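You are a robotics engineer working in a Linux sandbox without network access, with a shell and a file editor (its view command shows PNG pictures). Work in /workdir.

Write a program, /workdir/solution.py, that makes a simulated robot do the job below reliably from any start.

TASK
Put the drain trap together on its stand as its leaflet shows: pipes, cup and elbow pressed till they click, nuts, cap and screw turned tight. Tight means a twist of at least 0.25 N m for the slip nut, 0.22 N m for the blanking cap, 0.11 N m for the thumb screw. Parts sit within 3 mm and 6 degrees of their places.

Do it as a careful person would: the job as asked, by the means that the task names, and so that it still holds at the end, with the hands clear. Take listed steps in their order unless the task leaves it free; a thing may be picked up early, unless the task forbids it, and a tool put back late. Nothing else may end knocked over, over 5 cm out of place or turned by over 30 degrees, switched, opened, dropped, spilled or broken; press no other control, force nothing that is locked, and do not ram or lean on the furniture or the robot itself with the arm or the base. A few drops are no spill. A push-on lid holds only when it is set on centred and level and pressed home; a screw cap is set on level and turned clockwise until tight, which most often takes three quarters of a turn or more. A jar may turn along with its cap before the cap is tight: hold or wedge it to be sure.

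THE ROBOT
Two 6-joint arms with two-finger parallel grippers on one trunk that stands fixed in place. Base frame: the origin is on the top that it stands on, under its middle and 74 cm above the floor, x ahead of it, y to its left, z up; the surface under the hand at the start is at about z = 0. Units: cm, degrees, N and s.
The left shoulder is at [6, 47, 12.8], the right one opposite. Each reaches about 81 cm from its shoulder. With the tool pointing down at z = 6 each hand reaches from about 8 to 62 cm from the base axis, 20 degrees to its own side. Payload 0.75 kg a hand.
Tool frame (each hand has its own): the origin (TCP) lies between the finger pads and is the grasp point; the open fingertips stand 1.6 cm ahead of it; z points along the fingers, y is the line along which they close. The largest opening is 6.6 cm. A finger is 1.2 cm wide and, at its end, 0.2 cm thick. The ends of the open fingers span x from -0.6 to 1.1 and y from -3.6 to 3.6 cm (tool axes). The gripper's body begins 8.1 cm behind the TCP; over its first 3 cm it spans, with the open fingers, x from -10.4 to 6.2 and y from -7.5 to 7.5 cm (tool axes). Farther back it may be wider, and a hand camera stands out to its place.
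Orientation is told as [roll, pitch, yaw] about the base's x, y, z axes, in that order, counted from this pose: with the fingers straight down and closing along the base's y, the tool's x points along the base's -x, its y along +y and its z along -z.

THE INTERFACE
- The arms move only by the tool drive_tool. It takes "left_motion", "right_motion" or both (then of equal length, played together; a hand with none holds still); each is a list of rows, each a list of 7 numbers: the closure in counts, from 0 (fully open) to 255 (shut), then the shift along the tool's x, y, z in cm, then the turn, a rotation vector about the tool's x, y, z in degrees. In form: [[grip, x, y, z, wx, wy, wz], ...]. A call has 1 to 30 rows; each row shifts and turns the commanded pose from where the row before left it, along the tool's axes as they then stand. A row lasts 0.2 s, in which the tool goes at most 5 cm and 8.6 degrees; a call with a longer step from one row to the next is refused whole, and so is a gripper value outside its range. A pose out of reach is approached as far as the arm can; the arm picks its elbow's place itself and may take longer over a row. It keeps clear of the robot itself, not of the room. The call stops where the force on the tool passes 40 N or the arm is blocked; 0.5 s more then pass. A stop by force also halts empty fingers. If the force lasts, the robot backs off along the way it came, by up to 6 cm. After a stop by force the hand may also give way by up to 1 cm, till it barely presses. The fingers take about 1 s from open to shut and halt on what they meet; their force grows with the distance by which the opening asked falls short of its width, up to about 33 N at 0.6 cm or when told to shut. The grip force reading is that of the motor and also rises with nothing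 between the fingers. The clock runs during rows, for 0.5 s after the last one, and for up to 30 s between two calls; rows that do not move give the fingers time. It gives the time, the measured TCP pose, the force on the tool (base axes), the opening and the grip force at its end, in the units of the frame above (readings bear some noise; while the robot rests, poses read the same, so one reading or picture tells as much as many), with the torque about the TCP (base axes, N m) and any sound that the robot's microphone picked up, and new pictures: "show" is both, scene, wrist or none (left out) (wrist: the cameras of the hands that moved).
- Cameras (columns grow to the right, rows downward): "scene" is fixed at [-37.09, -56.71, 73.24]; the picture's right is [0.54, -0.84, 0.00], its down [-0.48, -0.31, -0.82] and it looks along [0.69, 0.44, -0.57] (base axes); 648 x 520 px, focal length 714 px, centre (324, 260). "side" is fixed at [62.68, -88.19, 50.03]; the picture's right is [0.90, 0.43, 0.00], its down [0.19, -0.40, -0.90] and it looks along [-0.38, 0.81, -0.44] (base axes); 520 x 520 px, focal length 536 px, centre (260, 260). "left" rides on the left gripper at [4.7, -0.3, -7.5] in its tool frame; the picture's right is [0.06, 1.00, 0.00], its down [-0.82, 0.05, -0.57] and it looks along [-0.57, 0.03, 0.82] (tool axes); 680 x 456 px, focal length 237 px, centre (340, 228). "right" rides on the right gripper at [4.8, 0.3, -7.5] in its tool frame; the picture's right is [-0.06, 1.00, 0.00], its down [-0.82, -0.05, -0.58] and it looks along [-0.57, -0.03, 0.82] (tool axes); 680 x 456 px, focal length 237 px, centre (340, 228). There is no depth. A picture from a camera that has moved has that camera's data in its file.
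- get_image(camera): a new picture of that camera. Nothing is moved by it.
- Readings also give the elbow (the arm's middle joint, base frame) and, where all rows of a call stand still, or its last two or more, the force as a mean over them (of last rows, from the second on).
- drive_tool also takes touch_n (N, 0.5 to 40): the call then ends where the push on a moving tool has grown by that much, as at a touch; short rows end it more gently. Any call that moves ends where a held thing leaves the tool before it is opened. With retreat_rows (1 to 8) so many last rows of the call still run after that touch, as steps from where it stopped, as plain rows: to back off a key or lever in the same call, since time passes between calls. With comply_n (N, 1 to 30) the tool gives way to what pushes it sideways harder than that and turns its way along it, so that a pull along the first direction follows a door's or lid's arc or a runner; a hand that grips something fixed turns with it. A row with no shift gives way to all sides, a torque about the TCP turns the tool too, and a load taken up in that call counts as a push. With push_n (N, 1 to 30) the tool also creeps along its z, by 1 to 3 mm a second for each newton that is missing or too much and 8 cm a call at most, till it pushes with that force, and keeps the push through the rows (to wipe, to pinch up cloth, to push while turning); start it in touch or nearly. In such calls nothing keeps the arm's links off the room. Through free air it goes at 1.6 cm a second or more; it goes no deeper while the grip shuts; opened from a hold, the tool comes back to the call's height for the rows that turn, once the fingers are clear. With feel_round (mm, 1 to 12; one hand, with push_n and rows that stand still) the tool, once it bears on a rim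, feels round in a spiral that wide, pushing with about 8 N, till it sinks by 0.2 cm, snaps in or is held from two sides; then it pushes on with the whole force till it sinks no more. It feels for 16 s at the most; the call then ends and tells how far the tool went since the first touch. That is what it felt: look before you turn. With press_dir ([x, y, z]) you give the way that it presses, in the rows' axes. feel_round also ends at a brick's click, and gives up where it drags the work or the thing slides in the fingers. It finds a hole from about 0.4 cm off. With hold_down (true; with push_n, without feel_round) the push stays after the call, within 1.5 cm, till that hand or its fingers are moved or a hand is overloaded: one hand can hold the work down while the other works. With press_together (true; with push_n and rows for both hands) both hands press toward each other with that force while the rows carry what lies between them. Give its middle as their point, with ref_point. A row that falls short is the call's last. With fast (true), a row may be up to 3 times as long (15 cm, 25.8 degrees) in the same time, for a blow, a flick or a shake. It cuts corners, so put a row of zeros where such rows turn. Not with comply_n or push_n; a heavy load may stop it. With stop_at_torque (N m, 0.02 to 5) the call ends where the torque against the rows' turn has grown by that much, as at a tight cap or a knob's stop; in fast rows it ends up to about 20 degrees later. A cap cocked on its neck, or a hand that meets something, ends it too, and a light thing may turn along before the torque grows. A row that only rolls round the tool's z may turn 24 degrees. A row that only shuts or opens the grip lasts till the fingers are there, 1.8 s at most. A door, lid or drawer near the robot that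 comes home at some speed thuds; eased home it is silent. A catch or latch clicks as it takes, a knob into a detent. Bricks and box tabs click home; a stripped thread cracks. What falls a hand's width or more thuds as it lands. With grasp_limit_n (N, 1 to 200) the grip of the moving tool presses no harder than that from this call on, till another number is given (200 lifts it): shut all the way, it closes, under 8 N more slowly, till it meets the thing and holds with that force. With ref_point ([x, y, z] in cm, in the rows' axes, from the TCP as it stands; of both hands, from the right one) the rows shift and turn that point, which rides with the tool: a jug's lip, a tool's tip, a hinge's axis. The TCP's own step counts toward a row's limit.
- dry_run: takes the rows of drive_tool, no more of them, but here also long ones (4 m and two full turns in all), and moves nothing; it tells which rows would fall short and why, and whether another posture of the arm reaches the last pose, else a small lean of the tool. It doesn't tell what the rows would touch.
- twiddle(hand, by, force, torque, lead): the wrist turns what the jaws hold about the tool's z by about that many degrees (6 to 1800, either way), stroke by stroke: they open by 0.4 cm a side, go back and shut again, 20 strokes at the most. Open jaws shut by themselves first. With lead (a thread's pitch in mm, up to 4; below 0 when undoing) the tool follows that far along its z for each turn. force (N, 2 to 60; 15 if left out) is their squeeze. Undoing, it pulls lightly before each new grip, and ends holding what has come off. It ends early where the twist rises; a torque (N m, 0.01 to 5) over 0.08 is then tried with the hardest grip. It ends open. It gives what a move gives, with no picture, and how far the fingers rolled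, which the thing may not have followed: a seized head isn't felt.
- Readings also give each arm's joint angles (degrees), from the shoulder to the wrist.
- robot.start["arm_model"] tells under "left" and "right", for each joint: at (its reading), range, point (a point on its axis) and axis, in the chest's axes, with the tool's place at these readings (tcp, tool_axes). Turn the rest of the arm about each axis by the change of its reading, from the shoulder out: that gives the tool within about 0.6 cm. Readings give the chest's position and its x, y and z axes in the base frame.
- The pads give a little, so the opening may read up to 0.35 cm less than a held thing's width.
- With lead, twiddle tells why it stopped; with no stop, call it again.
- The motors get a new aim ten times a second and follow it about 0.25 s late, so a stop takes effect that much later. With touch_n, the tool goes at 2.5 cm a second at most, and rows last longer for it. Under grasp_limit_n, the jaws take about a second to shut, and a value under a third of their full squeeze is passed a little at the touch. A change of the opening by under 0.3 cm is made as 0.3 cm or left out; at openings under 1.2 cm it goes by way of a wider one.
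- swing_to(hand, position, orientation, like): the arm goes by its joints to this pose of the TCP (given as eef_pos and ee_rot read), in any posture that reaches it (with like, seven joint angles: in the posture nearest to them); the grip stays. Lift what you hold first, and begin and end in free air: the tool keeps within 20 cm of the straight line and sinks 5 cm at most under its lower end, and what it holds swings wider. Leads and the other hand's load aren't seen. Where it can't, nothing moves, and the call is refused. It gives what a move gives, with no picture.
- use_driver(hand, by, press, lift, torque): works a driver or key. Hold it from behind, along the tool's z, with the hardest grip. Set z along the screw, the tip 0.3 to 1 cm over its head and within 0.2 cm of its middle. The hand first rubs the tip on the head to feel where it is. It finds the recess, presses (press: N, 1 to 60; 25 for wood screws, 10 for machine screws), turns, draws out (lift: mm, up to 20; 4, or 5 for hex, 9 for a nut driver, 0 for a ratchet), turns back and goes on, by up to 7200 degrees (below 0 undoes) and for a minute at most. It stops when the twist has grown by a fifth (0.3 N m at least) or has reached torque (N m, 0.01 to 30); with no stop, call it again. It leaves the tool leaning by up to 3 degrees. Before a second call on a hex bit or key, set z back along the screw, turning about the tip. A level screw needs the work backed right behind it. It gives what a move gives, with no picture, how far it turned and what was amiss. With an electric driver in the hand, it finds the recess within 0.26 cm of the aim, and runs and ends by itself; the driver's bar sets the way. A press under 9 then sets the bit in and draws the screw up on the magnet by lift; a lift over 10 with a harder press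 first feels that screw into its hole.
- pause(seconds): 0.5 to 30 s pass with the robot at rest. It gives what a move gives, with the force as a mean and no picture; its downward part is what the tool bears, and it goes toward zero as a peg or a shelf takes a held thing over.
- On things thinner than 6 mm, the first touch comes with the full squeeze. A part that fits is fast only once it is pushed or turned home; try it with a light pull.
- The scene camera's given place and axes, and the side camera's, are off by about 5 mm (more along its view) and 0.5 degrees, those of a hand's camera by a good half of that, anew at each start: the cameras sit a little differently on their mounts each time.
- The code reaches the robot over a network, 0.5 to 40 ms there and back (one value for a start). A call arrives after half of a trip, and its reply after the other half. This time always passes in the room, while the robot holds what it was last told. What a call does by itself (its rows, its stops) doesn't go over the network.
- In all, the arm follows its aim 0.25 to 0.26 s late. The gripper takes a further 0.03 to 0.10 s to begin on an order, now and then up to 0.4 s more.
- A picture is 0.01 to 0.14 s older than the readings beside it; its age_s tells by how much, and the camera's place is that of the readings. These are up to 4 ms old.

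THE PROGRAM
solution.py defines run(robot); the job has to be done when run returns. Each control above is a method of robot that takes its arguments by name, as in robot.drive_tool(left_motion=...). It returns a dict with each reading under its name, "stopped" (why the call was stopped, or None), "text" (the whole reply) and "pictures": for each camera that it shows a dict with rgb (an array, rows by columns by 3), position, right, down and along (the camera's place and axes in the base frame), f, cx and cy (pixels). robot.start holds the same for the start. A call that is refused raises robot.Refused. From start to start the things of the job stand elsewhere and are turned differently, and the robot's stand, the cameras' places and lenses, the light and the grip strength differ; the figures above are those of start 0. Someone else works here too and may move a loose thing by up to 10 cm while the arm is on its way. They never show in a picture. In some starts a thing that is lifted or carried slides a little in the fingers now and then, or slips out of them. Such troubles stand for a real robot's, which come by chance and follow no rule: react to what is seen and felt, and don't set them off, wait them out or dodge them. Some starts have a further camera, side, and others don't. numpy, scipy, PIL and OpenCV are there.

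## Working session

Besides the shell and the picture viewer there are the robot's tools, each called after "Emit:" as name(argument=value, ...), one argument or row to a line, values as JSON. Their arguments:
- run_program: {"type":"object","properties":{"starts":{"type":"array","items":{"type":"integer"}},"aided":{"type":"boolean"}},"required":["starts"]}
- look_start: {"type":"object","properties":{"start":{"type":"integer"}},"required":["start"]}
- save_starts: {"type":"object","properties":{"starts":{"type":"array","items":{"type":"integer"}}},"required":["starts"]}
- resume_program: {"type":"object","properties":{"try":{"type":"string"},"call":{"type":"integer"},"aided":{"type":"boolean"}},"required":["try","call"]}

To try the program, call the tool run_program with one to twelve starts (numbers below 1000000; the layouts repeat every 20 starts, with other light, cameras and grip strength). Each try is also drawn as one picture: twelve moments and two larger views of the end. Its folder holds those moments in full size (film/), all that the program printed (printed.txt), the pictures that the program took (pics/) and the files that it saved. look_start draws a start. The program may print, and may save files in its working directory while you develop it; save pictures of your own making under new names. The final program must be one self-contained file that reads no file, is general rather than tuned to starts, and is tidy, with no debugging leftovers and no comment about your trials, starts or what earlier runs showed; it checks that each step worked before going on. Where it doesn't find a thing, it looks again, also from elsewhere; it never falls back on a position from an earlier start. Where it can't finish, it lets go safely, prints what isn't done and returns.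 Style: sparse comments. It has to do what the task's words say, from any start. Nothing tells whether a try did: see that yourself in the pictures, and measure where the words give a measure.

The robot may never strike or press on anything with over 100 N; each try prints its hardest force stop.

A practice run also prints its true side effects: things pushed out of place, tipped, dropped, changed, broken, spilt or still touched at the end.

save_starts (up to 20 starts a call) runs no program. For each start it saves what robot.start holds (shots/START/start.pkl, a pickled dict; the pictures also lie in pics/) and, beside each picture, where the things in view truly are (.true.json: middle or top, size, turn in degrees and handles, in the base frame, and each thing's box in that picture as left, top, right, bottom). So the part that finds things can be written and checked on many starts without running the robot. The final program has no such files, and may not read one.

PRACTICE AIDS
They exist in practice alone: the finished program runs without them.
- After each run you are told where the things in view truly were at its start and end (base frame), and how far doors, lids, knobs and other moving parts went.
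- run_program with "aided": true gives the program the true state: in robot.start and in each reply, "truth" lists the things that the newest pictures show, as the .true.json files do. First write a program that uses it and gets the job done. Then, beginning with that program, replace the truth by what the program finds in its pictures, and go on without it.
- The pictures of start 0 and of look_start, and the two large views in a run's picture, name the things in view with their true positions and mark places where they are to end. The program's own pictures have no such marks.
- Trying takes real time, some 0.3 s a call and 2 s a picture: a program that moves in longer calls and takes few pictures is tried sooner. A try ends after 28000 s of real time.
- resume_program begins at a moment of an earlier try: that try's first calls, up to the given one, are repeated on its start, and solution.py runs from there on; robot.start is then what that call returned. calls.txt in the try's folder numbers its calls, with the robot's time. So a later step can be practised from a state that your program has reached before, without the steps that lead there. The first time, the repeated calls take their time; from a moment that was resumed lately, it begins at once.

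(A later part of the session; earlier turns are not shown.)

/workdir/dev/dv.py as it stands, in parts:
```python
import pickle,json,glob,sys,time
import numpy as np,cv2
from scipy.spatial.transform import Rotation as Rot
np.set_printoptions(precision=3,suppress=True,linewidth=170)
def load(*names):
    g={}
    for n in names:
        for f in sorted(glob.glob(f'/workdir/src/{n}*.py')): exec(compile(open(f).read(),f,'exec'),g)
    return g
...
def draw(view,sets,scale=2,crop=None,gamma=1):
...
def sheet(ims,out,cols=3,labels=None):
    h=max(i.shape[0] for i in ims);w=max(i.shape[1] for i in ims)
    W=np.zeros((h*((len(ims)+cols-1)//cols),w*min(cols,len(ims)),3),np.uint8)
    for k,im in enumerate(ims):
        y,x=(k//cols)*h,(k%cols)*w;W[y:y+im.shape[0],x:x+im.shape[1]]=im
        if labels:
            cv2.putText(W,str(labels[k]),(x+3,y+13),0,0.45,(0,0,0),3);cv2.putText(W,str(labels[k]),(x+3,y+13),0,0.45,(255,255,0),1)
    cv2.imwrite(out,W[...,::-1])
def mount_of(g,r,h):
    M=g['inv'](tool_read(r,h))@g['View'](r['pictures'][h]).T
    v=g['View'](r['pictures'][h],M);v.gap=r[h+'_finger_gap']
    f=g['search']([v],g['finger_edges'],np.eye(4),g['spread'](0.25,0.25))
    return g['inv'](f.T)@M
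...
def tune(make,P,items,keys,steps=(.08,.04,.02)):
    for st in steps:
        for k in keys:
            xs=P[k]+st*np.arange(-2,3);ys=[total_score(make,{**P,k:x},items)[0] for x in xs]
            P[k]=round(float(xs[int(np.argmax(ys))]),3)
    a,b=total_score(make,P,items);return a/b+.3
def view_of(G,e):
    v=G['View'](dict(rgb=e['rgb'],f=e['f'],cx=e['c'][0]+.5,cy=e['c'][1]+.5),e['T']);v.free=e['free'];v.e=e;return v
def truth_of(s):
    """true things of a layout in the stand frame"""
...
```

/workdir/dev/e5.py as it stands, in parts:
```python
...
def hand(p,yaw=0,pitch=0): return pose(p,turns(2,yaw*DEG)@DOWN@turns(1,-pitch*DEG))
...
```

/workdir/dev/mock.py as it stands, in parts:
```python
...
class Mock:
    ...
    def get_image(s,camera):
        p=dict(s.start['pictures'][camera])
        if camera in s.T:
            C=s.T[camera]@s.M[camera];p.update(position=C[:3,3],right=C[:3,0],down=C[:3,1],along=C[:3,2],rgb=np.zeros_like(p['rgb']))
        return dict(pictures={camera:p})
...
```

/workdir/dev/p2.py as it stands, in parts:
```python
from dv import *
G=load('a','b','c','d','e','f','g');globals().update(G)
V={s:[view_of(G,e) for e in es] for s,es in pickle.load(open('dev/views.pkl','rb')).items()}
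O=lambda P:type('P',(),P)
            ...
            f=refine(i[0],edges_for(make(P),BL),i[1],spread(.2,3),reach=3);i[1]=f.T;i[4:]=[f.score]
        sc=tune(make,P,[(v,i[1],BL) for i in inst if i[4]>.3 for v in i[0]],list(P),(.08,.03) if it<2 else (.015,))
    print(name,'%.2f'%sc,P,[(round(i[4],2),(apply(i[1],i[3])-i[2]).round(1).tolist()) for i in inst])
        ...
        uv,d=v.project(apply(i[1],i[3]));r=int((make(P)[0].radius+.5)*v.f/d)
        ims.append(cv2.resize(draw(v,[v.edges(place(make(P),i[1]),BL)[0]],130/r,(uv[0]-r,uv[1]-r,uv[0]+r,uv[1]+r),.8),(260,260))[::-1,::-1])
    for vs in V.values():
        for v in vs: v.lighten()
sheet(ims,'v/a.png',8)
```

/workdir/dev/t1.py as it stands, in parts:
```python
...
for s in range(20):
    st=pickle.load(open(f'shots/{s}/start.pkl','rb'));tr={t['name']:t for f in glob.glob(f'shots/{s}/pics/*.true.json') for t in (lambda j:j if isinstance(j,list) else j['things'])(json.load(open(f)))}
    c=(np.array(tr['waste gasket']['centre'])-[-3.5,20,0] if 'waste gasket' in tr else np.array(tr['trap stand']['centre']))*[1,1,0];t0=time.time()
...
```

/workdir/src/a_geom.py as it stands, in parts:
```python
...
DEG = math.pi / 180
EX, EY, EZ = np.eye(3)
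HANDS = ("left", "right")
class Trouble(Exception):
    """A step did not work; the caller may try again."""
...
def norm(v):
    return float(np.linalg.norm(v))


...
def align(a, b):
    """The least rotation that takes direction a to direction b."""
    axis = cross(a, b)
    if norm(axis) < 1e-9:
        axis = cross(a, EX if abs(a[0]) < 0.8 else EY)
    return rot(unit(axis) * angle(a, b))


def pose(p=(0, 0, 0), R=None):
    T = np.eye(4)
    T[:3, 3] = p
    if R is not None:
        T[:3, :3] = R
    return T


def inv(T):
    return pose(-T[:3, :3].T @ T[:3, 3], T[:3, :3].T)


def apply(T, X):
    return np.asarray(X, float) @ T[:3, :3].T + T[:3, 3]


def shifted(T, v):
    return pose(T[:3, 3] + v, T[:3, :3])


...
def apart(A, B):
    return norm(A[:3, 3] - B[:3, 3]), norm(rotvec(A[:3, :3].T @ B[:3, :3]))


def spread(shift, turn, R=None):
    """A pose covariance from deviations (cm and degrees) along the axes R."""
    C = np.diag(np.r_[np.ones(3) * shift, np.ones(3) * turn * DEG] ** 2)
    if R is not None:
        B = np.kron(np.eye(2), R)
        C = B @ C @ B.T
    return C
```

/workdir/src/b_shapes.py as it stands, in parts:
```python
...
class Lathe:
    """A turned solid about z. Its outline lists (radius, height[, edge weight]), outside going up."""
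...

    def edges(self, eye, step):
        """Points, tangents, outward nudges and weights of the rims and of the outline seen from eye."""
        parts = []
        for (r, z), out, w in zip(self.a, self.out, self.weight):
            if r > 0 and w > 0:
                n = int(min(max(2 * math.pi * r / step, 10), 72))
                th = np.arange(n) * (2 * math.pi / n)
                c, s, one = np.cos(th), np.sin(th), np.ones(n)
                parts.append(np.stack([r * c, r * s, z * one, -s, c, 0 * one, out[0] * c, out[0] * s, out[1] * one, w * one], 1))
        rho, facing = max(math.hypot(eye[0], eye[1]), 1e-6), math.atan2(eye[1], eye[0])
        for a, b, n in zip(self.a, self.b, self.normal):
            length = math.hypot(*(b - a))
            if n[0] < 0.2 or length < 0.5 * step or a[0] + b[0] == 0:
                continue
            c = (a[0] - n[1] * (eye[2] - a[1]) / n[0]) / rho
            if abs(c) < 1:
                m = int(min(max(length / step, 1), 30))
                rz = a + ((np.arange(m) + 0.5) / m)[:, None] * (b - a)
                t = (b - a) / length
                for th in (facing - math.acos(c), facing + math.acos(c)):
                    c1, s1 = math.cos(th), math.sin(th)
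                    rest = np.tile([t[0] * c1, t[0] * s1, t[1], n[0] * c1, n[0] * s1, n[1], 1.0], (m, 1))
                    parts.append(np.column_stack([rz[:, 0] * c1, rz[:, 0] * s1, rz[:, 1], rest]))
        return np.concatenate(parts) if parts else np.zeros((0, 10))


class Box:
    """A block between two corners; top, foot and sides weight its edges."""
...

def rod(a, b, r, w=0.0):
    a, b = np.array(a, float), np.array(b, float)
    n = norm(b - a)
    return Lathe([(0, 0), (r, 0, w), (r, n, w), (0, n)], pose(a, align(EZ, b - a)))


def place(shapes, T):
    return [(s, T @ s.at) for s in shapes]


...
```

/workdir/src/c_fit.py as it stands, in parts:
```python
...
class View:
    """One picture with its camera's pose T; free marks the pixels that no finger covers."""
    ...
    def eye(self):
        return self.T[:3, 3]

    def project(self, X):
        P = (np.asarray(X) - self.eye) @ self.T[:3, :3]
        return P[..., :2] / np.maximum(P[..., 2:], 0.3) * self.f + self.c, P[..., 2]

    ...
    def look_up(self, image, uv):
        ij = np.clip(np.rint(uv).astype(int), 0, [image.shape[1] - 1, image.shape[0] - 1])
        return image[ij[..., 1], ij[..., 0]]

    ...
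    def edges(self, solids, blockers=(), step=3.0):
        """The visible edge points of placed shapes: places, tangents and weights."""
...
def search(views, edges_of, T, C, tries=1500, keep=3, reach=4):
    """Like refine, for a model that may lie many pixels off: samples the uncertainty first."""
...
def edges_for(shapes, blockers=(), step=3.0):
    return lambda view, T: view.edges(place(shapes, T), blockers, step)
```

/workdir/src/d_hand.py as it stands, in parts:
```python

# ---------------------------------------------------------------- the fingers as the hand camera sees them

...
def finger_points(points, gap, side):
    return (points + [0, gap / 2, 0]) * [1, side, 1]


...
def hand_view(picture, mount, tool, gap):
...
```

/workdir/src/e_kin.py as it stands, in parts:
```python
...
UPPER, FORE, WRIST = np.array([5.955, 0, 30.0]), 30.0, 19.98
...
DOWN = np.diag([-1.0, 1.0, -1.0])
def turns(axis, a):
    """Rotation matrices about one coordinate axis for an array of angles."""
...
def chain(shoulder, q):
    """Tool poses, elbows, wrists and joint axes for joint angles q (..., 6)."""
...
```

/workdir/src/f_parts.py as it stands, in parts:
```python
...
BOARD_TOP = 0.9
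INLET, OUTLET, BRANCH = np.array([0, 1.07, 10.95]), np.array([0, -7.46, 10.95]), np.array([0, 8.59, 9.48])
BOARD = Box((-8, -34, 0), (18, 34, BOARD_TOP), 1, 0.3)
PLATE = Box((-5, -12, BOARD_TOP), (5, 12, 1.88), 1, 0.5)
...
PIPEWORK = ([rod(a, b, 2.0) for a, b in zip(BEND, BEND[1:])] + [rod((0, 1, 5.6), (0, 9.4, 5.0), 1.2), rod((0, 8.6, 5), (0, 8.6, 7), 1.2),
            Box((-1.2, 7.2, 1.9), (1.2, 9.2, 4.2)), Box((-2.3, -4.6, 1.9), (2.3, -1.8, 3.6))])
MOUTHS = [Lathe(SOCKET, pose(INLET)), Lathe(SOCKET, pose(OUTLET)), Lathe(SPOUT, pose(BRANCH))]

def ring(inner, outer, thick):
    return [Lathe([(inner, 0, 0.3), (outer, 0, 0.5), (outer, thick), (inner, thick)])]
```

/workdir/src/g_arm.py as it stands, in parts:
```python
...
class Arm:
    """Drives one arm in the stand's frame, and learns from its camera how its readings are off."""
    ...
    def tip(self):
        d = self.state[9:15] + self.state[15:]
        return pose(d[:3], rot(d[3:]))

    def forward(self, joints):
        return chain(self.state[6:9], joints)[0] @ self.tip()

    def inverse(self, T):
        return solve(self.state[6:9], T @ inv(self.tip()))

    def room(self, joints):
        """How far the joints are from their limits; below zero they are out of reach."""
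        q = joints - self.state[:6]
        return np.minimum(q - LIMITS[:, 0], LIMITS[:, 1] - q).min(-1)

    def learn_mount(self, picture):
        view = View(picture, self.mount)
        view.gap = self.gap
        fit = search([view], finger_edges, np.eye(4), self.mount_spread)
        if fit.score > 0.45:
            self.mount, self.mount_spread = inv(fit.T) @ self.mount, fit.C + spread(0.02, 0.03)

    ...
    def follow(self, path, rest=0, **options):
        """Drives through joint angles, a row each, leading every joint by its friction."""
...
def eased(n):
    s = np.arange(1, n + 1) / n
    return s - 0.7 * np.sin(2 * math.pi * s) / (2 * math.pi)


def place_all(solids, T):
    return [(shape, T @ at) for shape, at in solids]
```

```bash
cd /workdir; python3 - <<'E'
s=open('dev/p2.py').read()
s=s.replace("        sc=tune(","        sc=0 if os.environ.get('NOTUNE') else tune(").replace("from dv import *","from dv import *\nimport os")
s=s.replace("C[:4]","C[:2]").replace("130/r","210/r").replace("(260,260)","(420,420)").replace("'v/a.png',8","'v/a.png',4")
open('dev/p2.py','w').write(s)
E
NOTUNE=1 python3 dev/p2.py nut flange cup elbow short cap
```

```text
short pipe 0.00 {'ri': 1.05, 'ro': 1.55, 'c': 0.1, 'c2': 0.08, 'L': 6.2, 'n': 1.1, 'rn': 1.3} [(0.47, [-0.0, 0.0, 0.1]), (0.44, [0.0, 0.1, 0.1]), (0.45, [0.1, -0.1, 0.1]), (0.32, [0.0, 0.0, 0.2])]
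slip nut 0.00 {'rb': 2.2, 'ro': 2.48, 'h': 2.0, 'c': 0.1, 'ri': 1.66, 't': 0.35} [(0.55, [-0.0, 0.0, 0.2]), (0.43, [0.1, -0.0, 0.2]), (0.46, [-0.1, 0.2, 0.5]), (0.49, [0.0, -0.1, 0.2])]
blanking cap 0.00 {'ro': 1.8, 'h': 1.9, 'c': 0.1} [(0.62, [0.0, -0.0, 0.1]), (0.47, [0.0, -0.1, 0.0]), (0.41, [0.1, -0.1, -0.1]), (0.38, [0.2, 0.0, -0.1])]
waste cup 0.00 {'rh': 0.33, 'rl': 1.7, 'z1': 2.0, 'ro': 2.6, 'z2': 4.0, 'rp': 1.85, 'h': 4.25, 'ri': 1.68, 'zf': 2.8} [(0.49, [-0.0, -0.0, 0.2]), (0.55, [-0.0, 0.1, 0.2]), (0.51, [0.1, 0.0, 0.1]), (0.47, [-0.1, 0.0, 0.5])]
waste flange 0.00 {'rh': 0.35, 'rl': 1.6, 'z1': 1.25, 'ro': 2.8, 'h': 1.6, 'c': 0.1, 'ri': 1.48, 'zf': 0.3} [(0.41, [-0.0, 0.1, 0.0]), (0.5, [0.0, -0.1, -0.1])]
outlet elbow 0.00 {'ri': 1.38, 'ro': 1.75, 'z1': 3.9, 'rt': 0.9, 'h': 4.6, 'r2': 1.25, 'i2': 0.98, 'L': 3.25, 'zo': 2.7} []
```

View /workdir/v/a.png

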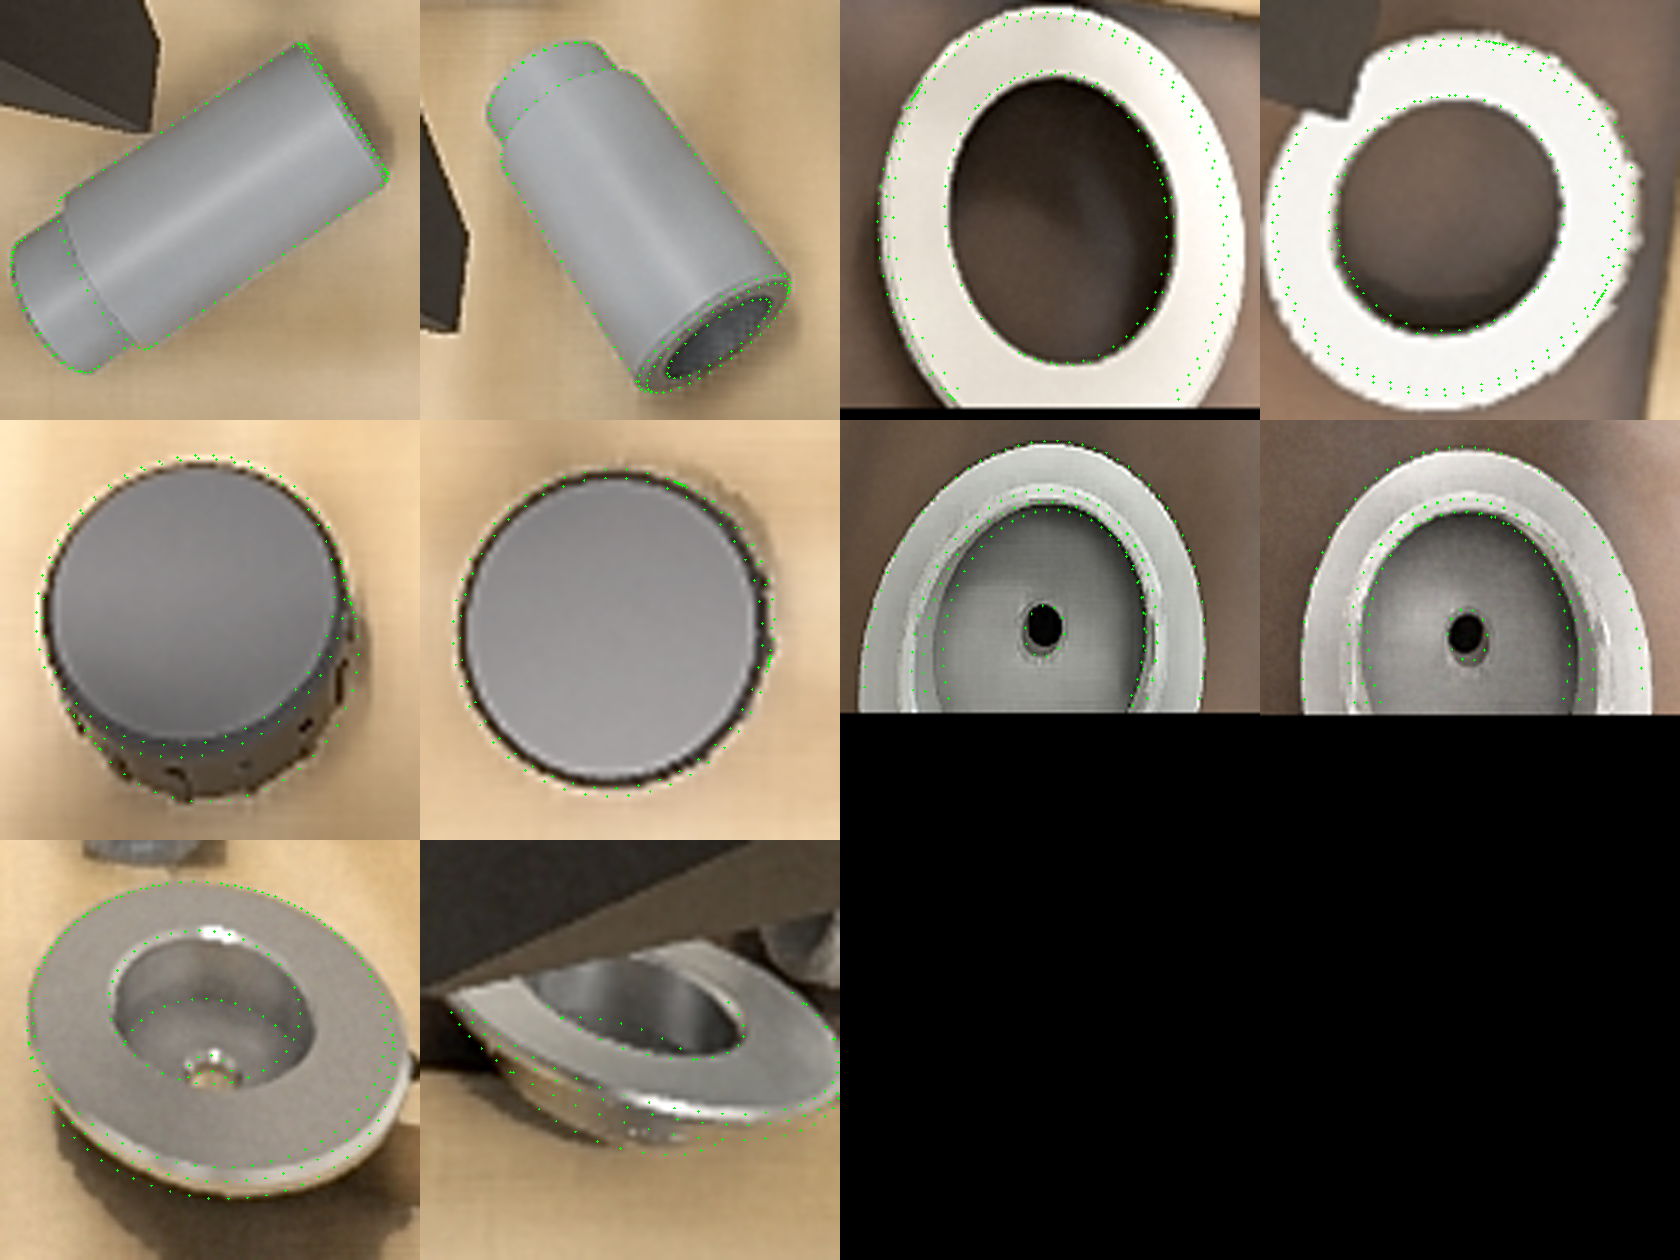

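```bash
cd /workdir; cat > dev/o1.py <<'E'
from dv import *
G=load('a','b','c','d','e','f','g');globals().update(G)
RINGS=place(ring(1.66,2.04,.6),pose((-3.5,28,1.8)))+place(ring(1.66,2.04,.6),pose((-3.5,-28,1.8)))+place(ring(1.93,2.86,.4),pose((-3.5,20,1.8)))+place(ring(.73,1.27,.4),pose((-3.5,-20,1.8)))
W=place([BOARD,PLATE]+MOUTHS,np.eye(4))+RINGS
LEAF=Box((0,-64,0),(1,64,29.6),1,1,1,pose((25.1,0,0),turns(1,math.atan(.5))))
BASKET=Box((-6,-70,0),(17,-42,8),1,1,1)
HOLD=Lathe([(0,.9),(1,.9),(1,2.2),(0,2.2)],pose((12,-1.5,0)))
ims=[]
for s in (0,5,6,10,11,16):
    st=pickle.load(open(f'shots/{s}/start.pkl','rb'));c=truth_of(s)[1]
    v=View(st['pictures']['scene']);f=search([v],lambda v,T:v.edges(place_all(W,T),(),6.),pose(c),spread(.7,.5),2500,2);v.T=inv(f.T)@v.T
    ims.append(draw(v,[v.edges(place([x],np.eye(4)))[0] for x in(LEAF,BASKET,HOLD)],1))
sheet(ims,'v/a.png',3)
E
python3 dev/o1.py
```

```text
(no output)
```

View /workdir/v/a.png

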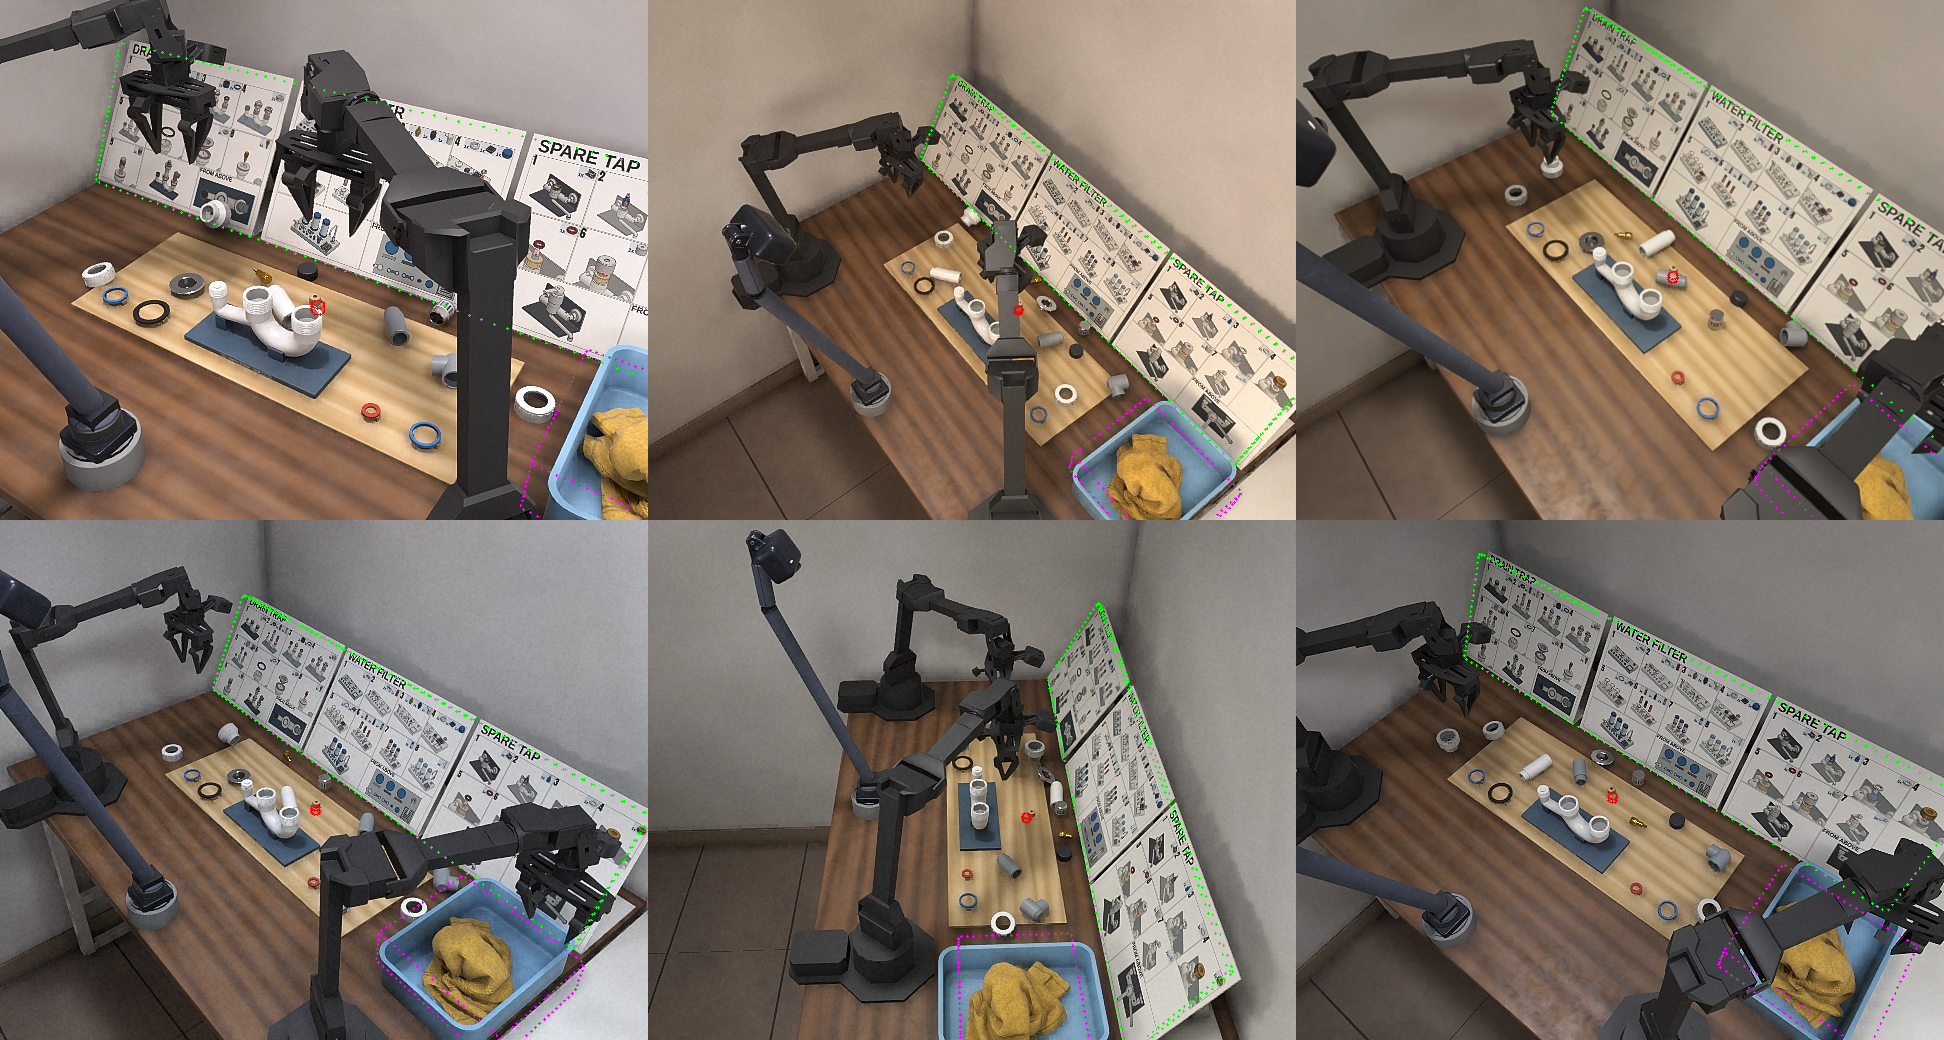

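```bash
cd /workdir; cat > dev/o2.py <<'E'
from dv import *
G=load('a','b','c','d','e','f','g');globals().update(G)
V=[view_of(G,e) for s,es in pickle.load(open('dev/views.pkl','rb')).items() for e in es]
vs=sorted([v for v in V if v.look_up(v.free,v.project(np.array([13,0,2.]))[0])],key=lambda v:norm(v.eye-(13,0,2)))[:10]
mk=lambda P:[Lathe([(0,.9),(P['r'],.9,.5),(P['r'],P['h']),(P['i'],P['h']),(P['i'],1,0),(0,1)])]
P=dict(r=1.,h=2.2,i=.33)
f=search(vs,edges_for(mk(P)),pose((13,0,0)),spread((.6,.6,.01),.01));print(f.T[:3,3],tune(mk,P,[(v,f.T,[]) for v in vs],list(P)),P)
RINGS=place(ring(1.66,2.04,.6),pose((-3.5,28,1.8)))+place(ring(1.66,2.04,.6),pose((-3.5,-28,1.8)))+place(ring(1.93,2.86,.4),pose((-3.5,20,1.8)))+place(ring(.73,1.27,.4),pose((-3.5,-20,1.8)))
W=place([BOARD,PLATE]+MOUTHS,np.eye(4))+RINGS
for s in range(0,20,2):
    st=pickle.load(open(f'shots/{s}/start.pkl','rb'));c=truth_of(s)[1]
    v=View(st['pictures']['scene']);f=search([v],lambda v,T:v.edges(place_all(W,T),(),6.),pose(c),spread(.7,.5),2500,2);v.T=inv(f.T)@v.T
    g=np.stack(np.meshgrid(np.arange(-20,30,.25),np.arange(-75,-36,.25),[8.],indexing='ij'),-1)[:,:,0]
    uv=v.project(g)[0];c=v.look_up(v.rgb,uv).astype(float);m=(c[...,2]>1.2*c[...,0])&(c[...,2]>90)&(uv[...,0]<647)&(uv[...,1]<519)
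    if m.sum()>100: print(s,np.percentile(g[m],[.2,99.8],axis=0)[:,:2].T.round(1).tolist(),end='; ')
E
python3 dev/o2.py
```

```text
[13.566  0.082  0.006] 0.3760686893406396 {'r': 0.96, 'h': 2.16, 'i': 0.35}
0 [[-11.2, 21.0], [-51.2, -44.2]]; 2 [[-10.0, 20.8], [-61.8, -44.2]]; 4 [[-9.8, 18.2], [-57.0, -44.5]]; 6 [[2.5, 20.8], [-63.8, -44.2]]; 8 [[-9.8, 21.0], [-60.5, -44.5]]; 10 [[-12.0, 21.0], [-68.8, -44.2]]; 12 [[-9.5, 21.0], [-50.5, -44.5]]; 14 [[-10.0, 20.8], [-61.0, -44.2]]; 16 [[-10.8, 21.2], [-66.8, -44.2]]; 18 [[-9.8, 21.0], [-70.0, -44.5]]; 
```

```bash
cd /workdir; python3 - <<'E'
s=open('src/b_shapes.py').read()
s=s.replace('''    def edges(self, eye, step):
        """Points, tangents, outward nudges''','''    def distance(self, P):
        a, d = self.a[self.real], (self.b - self.a)[self.real]
        r, z = np.hypot(P[:, :1], P[:, 1:2]) - a[:, 0], P[:, 2:] - a[:, 1]
        s = np.clip((r * d[:, 0] + z * d[:, 1]) / (d * d).sum(1), 0, 1)
        inside = (((z < 0) != (z < d[:, 1])) & (r < z * self.slope)).sum(1) % 2
        return np.sqrt(((r - s * d[:, 0]) ** 2 + (z - s * d[:, 1]) ** 2).min(1)) * (1 - 2 * inside)

    def skin(self, step):
        points = []
        for a, b, n in zip(self.a, self.b, self.normal):
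            count = int(norm(b - a) / step) + 1 if n[0] > 0.5 else 1
            for r, z in a + np.arange(count)[:, None] / count * (b - a):
                th = np.linspace(0, 2 * math.pi, max(int(2 * math.pi * r / step), 1), endpoint=False)
                points.append(np.c_[r * np.cos(th), r * np.sin(th), z + 0 * th])
        return apply(self.at, np.concatenate(points))

    def edges(self, eye, step):
        """Points, tangents, outward nudges''')
s=s.replace('''    def edges(self, eye, step):
        half, parts''','''    def distance(self, P):
        d = np.maximum(self.low - P, P - self.high)
        return np.linalg.norm(np.maximum(d, 0), axis=1) + np.minimum(d.max(1), 0)

    def edges(self, eye, step):
        half, parts''')
s=s.replace('''def rod(a, b''','''class Hull:
    """The convex solid round some points."""

    def __init__(self, points):
        self.at, self.centre = np.eye(4), np.mean(points, 0)
        self.radius = np.linalg.norm(points - self.centre, axis=1).max() + 0.01
        self.planes = np.unique(ConvexHull(points).equations.round(3), axis=0)

    def hit(self, o, d):
        closing = d @ self.planes[:, :3].T
        t = -(self.planes[:, :3] @ o + self.planes[:, 3]) / np.where(np.abs(closing) < 1e-9, 1e-9, closing)
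        near, far = np.where(closing < 0, t, -np.inf).max(1), np.where(closing >= 0, t, np.inf).min(1)
        return np.where((near < far) & (near > 0), near, np.inf)

    def distance(self, P):
        return (P @ self.planes[:, :3].T + self.planes[:, 3]).max(1)


def rod(a, b''')
s+='''

def clearance(solids, P, radii=0.0, far=2.0):
    """For sets of balls P (sets, balls, 3), each set's least distance to the placed shapes, up to far."""
    flat = P.reshape(-1, 3)
    r = np.broadcast_to(radii, P.shape[:-1]).ravel()
    best, square, reach = np.full(len(flat), far), np.einsum("ij,ij->i", flat, flat), r + far
    for shape, T in solids:
        c = T[:3, :3] @ shape.centre + T[:3, 3]
        near = np.flatnonzero(square - 2 * flat @ c + c @ c < (shape.radius + reach) ** 2)
        if len(near):
            best[near] = np.minimum(best[near], shape.distance((flat[near] - T[:3, 3]) @ T[:3, :3]) - r[near])
    return best.reshape(P.shape[:-1]).min(-1)


def spread_over(T, X):
    """Points X (m, 3) under each of the poses T (n, 4, 4)."""
    return X @ np.swapaxes(T[:, :3, :3], 1, 2) + T[:, None, :3, 3]


def place_all(solids, T):
    return [(shape, T @ at) for shape, at in solids]
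'''
open('src/b_shapes.py','w').write(s)
s=open('src/a_geom.py').read()
s=s.replace("import numpy as np\n","import numpy as np\nfrom scipy.spatial import ConvexHull\n")
open('src/a_geom.py','w').write(s)
s=open('src/g_arm.py').read()
s=s[:s.index("\n\ndef place_all")]
open('src/g_arm.py','w').write(s)
s=open('src/d_hand.py').read()
s=s.replace("the fingers as the hand camera sees them","the hand")
s+='''

# Sections of a finger: z, least and most x, least and most y.
SECTIONS = np.array([(1.56, -0.2, 0.85, 0, 0.2), (0.8, -0.45, 1.05, 0.03, 0.55), (0, -0.65, 1.25, 0.1, 0.85), (-1, -1, 1.45, 0.2, 1.3),
                     (-2, -1.4, 1.65, 0.3, 1.75), (-3.2, -1.8, 2.0, 0.4, 2.25), (-4.7, -2.4, 2.55, 0.55, 2.6), (-6.6, -2.4, 2.4, 0.55, 2.6)])
FINGER = np.array([(x, y, s[0]) for s in SECTIONS for x, y in ((s[1], s[3]), (s[2], s[3]), (s[1], s[4]), (s[2], s[4]),
                                                               ((s[1] + s[2]) / 2, s[4]))])
FINGER_SOLIDS = {side: Hull(FINGER * [1, side, 1]) for side in (-1, 1)}
BODY_SOLIDS = [Box((-2.3, -7.6, -10.6), (2.3, 7.6, -7.6)), Box((-3.6, -2.6, -22), (2.6, 2.6, -10.6)), Box((2.3, -0.8, -9.3), (6.3, 0.8, -7.2)),
               Box((-12.3, -2.3, -15), (-3.6, 2.3, -9.9))]
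BODY_BALLS = np.array([(x, y, -9.1, 2.0) for x in (-0.7, 0.7) for y in (-6.2, -4, -2, 0, 2, 4, 6.2)] + [
    (-9.2, 0, -12.4, 3.7), (-4.5, 0, -12.5, 2.4), (5.2, 0, -8.2, 1.3), (3.3, 0, -8.5, 1.1), (-0.7, 0, -12.5, 3.3), (0, 0, -16.5, 3.6),
    (0, 0, -20, 4.2)])


def hand_balls(gap):
    """Centres and radii, with a margin, of balls that cover the hand."""
    margin = 0.08 + 0.06 * (1.56 - FINGER[:, 2])
    return (np.vstack([finger_points(FINGER, gap, -1), finger_points(FINGER, gap, 1), BODY_BALLS[:, :3]]),
            np.r_[margin, margin, BODY_BALLS[:, 3] + 0.5])


def hand_solids(T, gap):
    return place(BODY_SOLIDS, T) + [(solid, T @ pose((0, side * gap / 2, 0))) for side, solid in FINGER_SOLIDS.items()]
'''
open('src/d_hand.py','w').write(s)
s=open('src/f_parts.py').read()
s=s[:s.index("\n\ndef ring")]
s+='''HOLDER = Lathe([(0, 0.9, 0), (0.98, 0.9, 0.3), (0.98, 2.2, 0.5), (0, 2.2)], pose((13.55, 0.05, 0)))
PEGS = [Lathe([(0, 0.9, 0), (r, 0.9, 0), (r, 2.1, 0), (0, 2.1)], pose((-3.5, y, 0))) for y, r in ((28, 1.5), (-28, 1.5), (20, 1.8), (-20, 0.6))]
LEAFLETS = Box((0, -64, -3), (12, 64, 29.8), at=pose((25.1, 0, 0), turns(1, math.atan(0.5))))
BASKET = Box((-10.2, -71, 0), (21.4, -44, 8.5))
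TABLE, WALL = Box((-60, -120, -9), (60, 120, 0)), Box((-60, 64, 0), (60, 90, 120))
LANDMARKS = place([BOARD, PLATE, HOLDER] + MOUTHS, np.eye(4))
SCREENS = place(PIPEWORK, np.eye(4))
ROOM = place(PEGS + [TABLE, WALL, LEAFLETS, BASKET, Box((-5, -66, 8), (16, -49, 12))], np.eye(4))


def ground(P):
    """The height of what bears a loose part, under points P."""
    x, y = P[..., 0], P[..., 1]
    z = np.where((np.abs(x - 5) < 13) & (np.abs(y) < 34), BOARD_TOP, 0)
    return np.maximum(np.where((np.abs(x) < 5) & (np.abs(y) < 12), 1.88, z), (x - 25.1) * 2)


class Part:
    """A part of the trap, with its frame at its middle and z up as it is fitted.

    Its outline and holds count heights from its foot. A hold is (height, width, depth of that spot in the fingers)."""

    def __init__(self, name, colour, outline, holds, seat, lift):
        self.name, self.colour, self.lift = name, colour, lift
        self.half = max(p[1] for p in outline) / 2
        self.radius = max(p[0] for p in outline)
        self.shapes = [Lathe(outline, pose((0, 0, -self.half)))]
        self.skin = self.shapes[0].skin(0.9)
        self.seat = pose(np.add(seat, (0, 0, self.half)))
        self.spins = np.arange(24) * 15 * DEG
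        self.holds = holds
        self.T = self.in_hand = None
        self.done = False

    def solids(self, T=None):
        return place(self.shapes, self.T if T is None else T)


def ring(inner, outer, thick):
    return [(inner, 0, 0.3), (outer, 0, 0.5), (outer, thick), (inner, thick)]


def pipe(length):
    return [(1.12, 0), (1.47, 0, 0.5), (1.6, 0.15, 0.5), (1.6, length - 1.2), (1.34, length - 1.2, 0.5), (1.34, length), (1.12, length)]


def make_parts():
    nut = [(2.23, 0), (2.6, 0), (2.6, 1.97), (1.64, 1.97), (1.64, 1.7, 0.3), (2.23, 1.7, 0)]
    cap = [(0, 1.4), (1.42, 1.4, 0), (1.42, 0), (1.78, 0), (1.78, 1.75, 0.7), (1.65, 1.88, 0.5), (0, 1.88)]
    cup = [(0.33, 1.3, 0), (1.38, 1.3, 0), (1.38, 0), (1.8, 0), (1.8, 2.06, 0.3), (2.67, 2.06), (2.67, 4.0), (1.88, 4.0, 0.3), (1.88, 4.24, 0.5),
           (1.72, 4.24), (1.72, 2.7, 0.5), (0.33, 2.7)]
    flange = [(0.36, 0, 0.3), (1.62, 0), (1.62, 1.3, 0.3), (2.9, 1.3, 0.5), (2.9, 1.5), (2.8, 1.6, 0.5), (1.5, 1.6), (1.42, 1.5, 0.3), (1.42, 0.3, 0.3),
              (0.36, 0.3)]
    dome = [(0, 3.3), (1.1, 3.3, 0), (1.1, 0), (1.43, 0), (1.43, 3.63, 0.5), (1.27, 3.8, 0.7), (0, 3.8)]
    screw = [(0, 0), (0.28, 0), (0.28, 1.05, 0.3), (0.56, 1.05), (0.56, 2.6, 0.3), (0.87, 2.6), (0.87, 4.1), (0, 4.1)]
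    elbow = [(0, 1.3), (1.38, 1.3, 0), (1.38, 0), (1.78, 0), (1.78, 3.9, 0.5), (0.9, 4.6, 0.5), (0, 4.6)]
    up = lambda mouth, z: mouth + z * EZ
    parts = [Part("branch washer", "red", ring(0.73, 1.27, 0.4), [(0.2, 2.54, 1.15)], BRANCH, 1.5),
             Part("long pipe", "white", pipe(8.2), [(z, 3.2, 0.6) for z in (6.0, 4.6, 3.0, 1.4)], up(INLET, -2), 3.0),
             Part("short pipe", "grey", pipe(6.2), [(z, 3.2, 0.6) for z in (4.0, 2.7, 1.2)], up(OUTLET, -2), 3.0),
             Part("blanking cap", "black", cap, [(1.05, 3.56, 0.8)], up(BRANCH, -0.9), 2.6)]
    for mouth, length in ((INLET, 8.2), (OUTLET, 6.2)):
        parts.append(Part("pipe seal", "blue", ring(1.66, 2.04, 0.6), [(0.3, 4.08, 1.1)], mouth, length - 1))
    for mouth, length in ((INLET, 8.2), (OUTLET, 6.2)):
        parts.append(Part("slip nut", "white", nut, [(1.1, 5.2, 0.8)], up(mouth, -1.1), length + 0.1))
    parts += [Part("waste cup", "white", cup, [(3.1, 5.34, 0.7), (1.0, 3.6, 0.7)], up(INLET, 5.0), 2.2),
              Part("outlet elbow", "grey", elbow, [], up(OUTLET, 3.0), 2.2),
              Part("waste gasket", "black", ring(1.93, 2.86, 0.4), [(0.2, 5.72, 1.15)], up(INLET, 9.0), 1.5),
              Part("waste flange", "metal", flange, [(1.45, 5.8, 1.1), (0.5, 3.24, 0.9)], up(INLET, 8.1), 2.3),
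              Part("thumb screw", "brass", screw, [(3.4, 1.74, 0.9), (1.8, 1.12, 1.0)], up(INLET, 7.35), 2.1),
              Part("strainer dome", "metal", dome, [(2.8, 2.86, 0.7), (1.2, 2.86, 0.7)], up(INLET, 8.4), 4.0)]
    for k, y in ((0, -20), (4, 28), (5, -28), (10, 20)):
        parts[k].T = pose((-3.5, y, 1.8 + parts[k].half))
    bend = parts[9]
    bend.shapes.append(Lathe([(0, 1, 0), (1.25, 1, 0), (1.25, 3.25), (0.98, 3.25), (0.98, 1.9, 0), (0, 1.9)], pose((0, 0, 2.7 - bend.half), align(EZ, EX))))
    bend.skin = np.vstack([shape.skin(0.9) for shape in bend.shapes])
    bend.seat[:3, :3], bend.spins = turns(2, -math.pi / 2), np.zeros(1)
    return parts
'''
open('src/f_parts.py','w').write(s)
E
cat > src/h_cell.py <<'E'


# ---------------------------------------------------------------- both arms in the room

LINK = [Lathe([(0, -4), (r, -3), (r, n + 3), (0, n + 4)]) for r, n in ((3.8, 30.6), (3.6, 30.0))]


class Cell:
    """The arms, the parts and what is known of their places."""

    def __init__(self, robot):
        self.robot, self.parts = robot, make_parts()
        self.arms = [Arm(robot, hand) for hand in HANDS]
        self.rng = np.random.default_rng(1)
        self.fixed = LANDMARKS + SCREENS + ROOM

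    def other(self, arm):
        return self.arms[arm is self.arms[0]]

    def find_stand(self):
        pegged = [solid for part in self.parts if part.T is not None for solid in part.solids()]
        pictures = self.robot.start["pictures"]
        for attempt in range(4):
            views = [View(pictures[name]) for name in (("scene",), ("scene", "side"), HANDS, ("scene",))[attempt] if name in pictures]
            wide = 1 + attempt // 2
            fit = max((search(views, lambda view, T: view.edges(place_all(LANDMARKS + pegged, T), (), 6.0),
                              pose((31 + x, y, 0), turns(2, yaw * DEG)), spread((2.5, 2.5, 0.4), (0.4, 0.4, 2)), 2500, 1)
                       for x in range(-9 * wide, 9 * wide + 1, 6) for y in range(-12 * wide, 12 * wide + 1, 6)
                       for yaw in ((0,) if attempt < 3 else (-12, -6, 6, 12))), key=lambda fit: fit.score)
            if fit.score > 0.45:
                break
            pictures = {name: self.robot.get_image(camera=name)["pictures"][name] for name in pictures}
        else:
            raise Trouble("the trap's stand is not in view")
        yaw = math.atan2(fit.T[1, 0], fit.T[0, 0])
        base = inv(pose(fit.T[:3, 3] * [1, 1, 0], turns(2, yaw)))
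        self.fixed = self.fixed + place([rod((0, 0, 0), (0, 0, 9), 6), rod((0, 0, 6), (-22, 0, 60), 4)], base)
        for arm in self.arms:
            arm.state[0], arm.state[6:9] = -yaw, apply(base, arm.shoulder)
            self.fixed = self.fixed + place([rod(arm.shoulder * [1, 1, 0], arm.shoulder * [1, 1, 0.2], 11)], base)
            arm.learn_mount(pictures[arm.name])
            self.look(arm, pictures[arm.name])

    def arm_solids(self, arm, joints=None):
        joints = arm.joints if joints is None else joints
        _, elbow, wrist, _ = chain(arm.state[6:9], joints)
        tool = arm.forward(joints)
        links = [(link, pose(a, align(EZ, b - a))) for link, a, b in zip(LINK, (arm.state[6:9], elbow), (elbow, wrist))]
        return links + hand_solids(tool, arm.gap) + (arm.held.solids(tool @ arm.held.in_hand) if arm.held else [])

    def part_solids(self, but=()):
        held = [arm.held for arm in self.arms]
        return [solid for part in self.parts if part.T is not None and part not in but and part not in held for solid in part.solids()]

    def obstacles(self, arm=None, but=()):
        return self.fixed + self.part_solids(but) + (self.arm_solids(self.other(arm)) if arm else [])

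    def free(self, arm, joints, solids, gap=None, loaded=True):
        """The clearance of the arm, and of what it holds, for each set of joint angles."""
        centres, radii = hand_balls(arm.gap if gap is None else gap)
        if arm.held and loaded:
            skin = apply(arm.held.in_hand, arm.held.skin)
            centres, radii = np.vstack([centres, skin]), np.r_[radii, np.full(len(skin), 0.1)]
        T, elbow, wrist, _ = chain(arm.state[6:9], joints)
        s = np.linspace(0.17, 1, 6)[:, None]
        links = np.concatenate([wrist[:, None] + s * (elbow - wrist)[:, None], elbow[:, None] + s[:3] * (arm.state[6:9] - elbow)[:, None]], 1)
        return clearance(solids, np.concatenate([spread_over(T @ arm.tip(), centres), links], 1), np.r_[radii, np.full(9, 5.0)])

    def look(self, arm, picture=None):
        known = [part for part in self.parts if part.done]
        return arm.look(LANDMARKS + [solid for part in known for solid in part.solids()],
                        SCREENS + self.part_solids(known) + self.arm_solids(self.other(arm)), picture)

    def route(self, arm, goal, solids, margin=1.5):
        """Joint angles to go by, so that the arm gets to the goal clear of everything."""
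        start = arm.joints
        ends = [(arm.forward(j), min(margin, float(self.free(arm, j[None], solids)[0]) - 0.15)) for j in (start, goal)]

        def passable(a, b):
            joints = np.linspace(a, b, int(np.abs((b - a) * [55, 55, 50, 25, 25, 12]).sum() / 2.0) + 3)
            T = arm.forward(joints)
            need = margin
            for end, least in ends:
                way = np.linalg.norm(T[:, :3, 3] - end[:3, 3], axis=1) + 5 * np.linalg.norm(T[:, :3, :3] - end[:3, :3], axis=(1, 2))
                need = np.minimum(need, least + 0.2 * np.maximum(way - 1, 0))
            return all((self.free(arm, joints[k], solids) >= need[k]).all() for k in (slice(2, None, 5), slice(None)) if len(joints[k]))

        def raised(joints, by):
            T = shifted(arm.forward(joints), by * EZ)
            wrist = apply(T, (0, 0, -WRIST)) - arm.state[6:9]
            return arm.inverse(shifted(T, wrist * (min(1, 58 / norm(wrist)) - 1)))

        if passable(start, goal):
            return [goal]
        before, after = [(start, [])], [(goal, [goal])]
        for k in range(70):
            for tree, rival in ((before, after), (after, before)):
                if k < 5:
                    node, way = tree[0] if k < 2 else tree[-1]
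                    via = raised(tree[0][0], (4, 9, 15, 22, 30)[k])
                else:
                    node, way = tree[self.rng.integers(len(tree))]
                    via = node + self.rng.uniform(0, 0.7, 6) * (rival[-1][0] - node) + self.rng.normal(size=6) * [0.15, 0.15, 0.2, 0.3, 0.3, 0.4]
                if arm.room(via) < 0 or via[4] < 0.2 or not passable(node, via):
                    continue
                way = way + [via] if tree is before else [via] + way
                tree.append((via, way))
                for far, rest in sorted(rival, key=lambda entry: norm(entry[0] - via))[:6]:
                    if passable(via, far):
                        path = [start] + (way + rest if tree is before else rest + way)
                        for i in range(len(path) - 2, 0, -1):
                            if passable(path[i - 1], path[i + 1]):
                                del path[i]
                        return path[1:]
        raise Trouble("no free way for the %s arm" % arm.name)

    def travel(self, arm, T, but=()):
        goal = arm.inverse(T)
        if arm.room(goal) < -3 * DEG:
            raise Trouble("out of reach")
        path, was = [], arm.joints
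        for via in self.route(arm, goal, self.obstacles(arm, but)):
            poses = arm.forward(np.linspace(was, via, 9))
            way, turn = np.sum([apart(A, B) for A, B in zip(poses, poses[1:])], 0)
            path += list(was + eased(int(max(way / 2.8, turn / (5.5 * DEG))) + 2)[:, None] * (via - was))
            was = via
        reply = arm.follow(path, rest=1)
        if reply["stopped"]:
            raise Trouble("the %s arm was stopped on its way: %s" % (arm.name, reply["stopped"]))

    def park(self, arm):
        T = pose(arm.state[6:9] + [25, -arm.side * 9, 13], turns(2, -arm.side * 0.5) @ DOWN)
        if apart(arm.tool, T)[0] > 3:
            self.travel(arm, T)
E
python3 - <<'E'
import sys;sys.path.insert(0,'/workdir/dev')
from dv import *
G=load('a','b','c','d','e','f','g','h');globals().update(G)
from mock import Mock
for s in (7,6,16,0):
    t=time.time();m=Mock(s);c=Cell(m);c.find_stand();t1=time.time()
    for a in c.arms: c.park(a)
    print(s,m.n,round(t1-t,2),round(time.time()-t1,2),[len(p.skin) for p in c.parts])
E
```

```text
7 2 0.51 0.01 [26, 150, 128, 67, 50, 50, 124, 124, 192, 153, 64, 124, 32, 78]
6 2 0.43 0.01 [26, 150, 128, 67, 50, 50, 124, 124, 192, 153, 64, 124, 32, 78]
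16 2 0.45 0.01 [26, 150, 128, 67, 50, 50, 124, 124, 192, 153, 64, 124, 32, 78]
0 2 0.5 0.01 [26, 150, 128, 67, 50, 50, 124, 124, 192, 153, 64, 124, 32, 78]
```

```bash
cd /workdir; cat > dev/o3.py <<'E'
from dv import *
G=load('a','b','c','d','e','f','g');globals().update(G)
L=[r for r in pickle.load(open('runs/004_start7/log.pkl','rb')) if r.get('hand')=='right']
M=mount_of(G,L[-4],'right');ims=[]
for r in (L[0],L[-3],L[-1]):
    v=hand_view(r['pictures']['right'],M,np.eye(4),r['right_finger_gap']);im=v.rgb.copy();im[v.free==0,1]=120
    ims.append(cv2.resize(im[::-1,::-1],None,fx=.8,fy=.8));print(v.free.mean())
sheet(ims,'v/a.png',3)
E
python3 dev/o3.py
```

```text
0.6211332559339525
0.5711364809081527
0.47376483488132093
```

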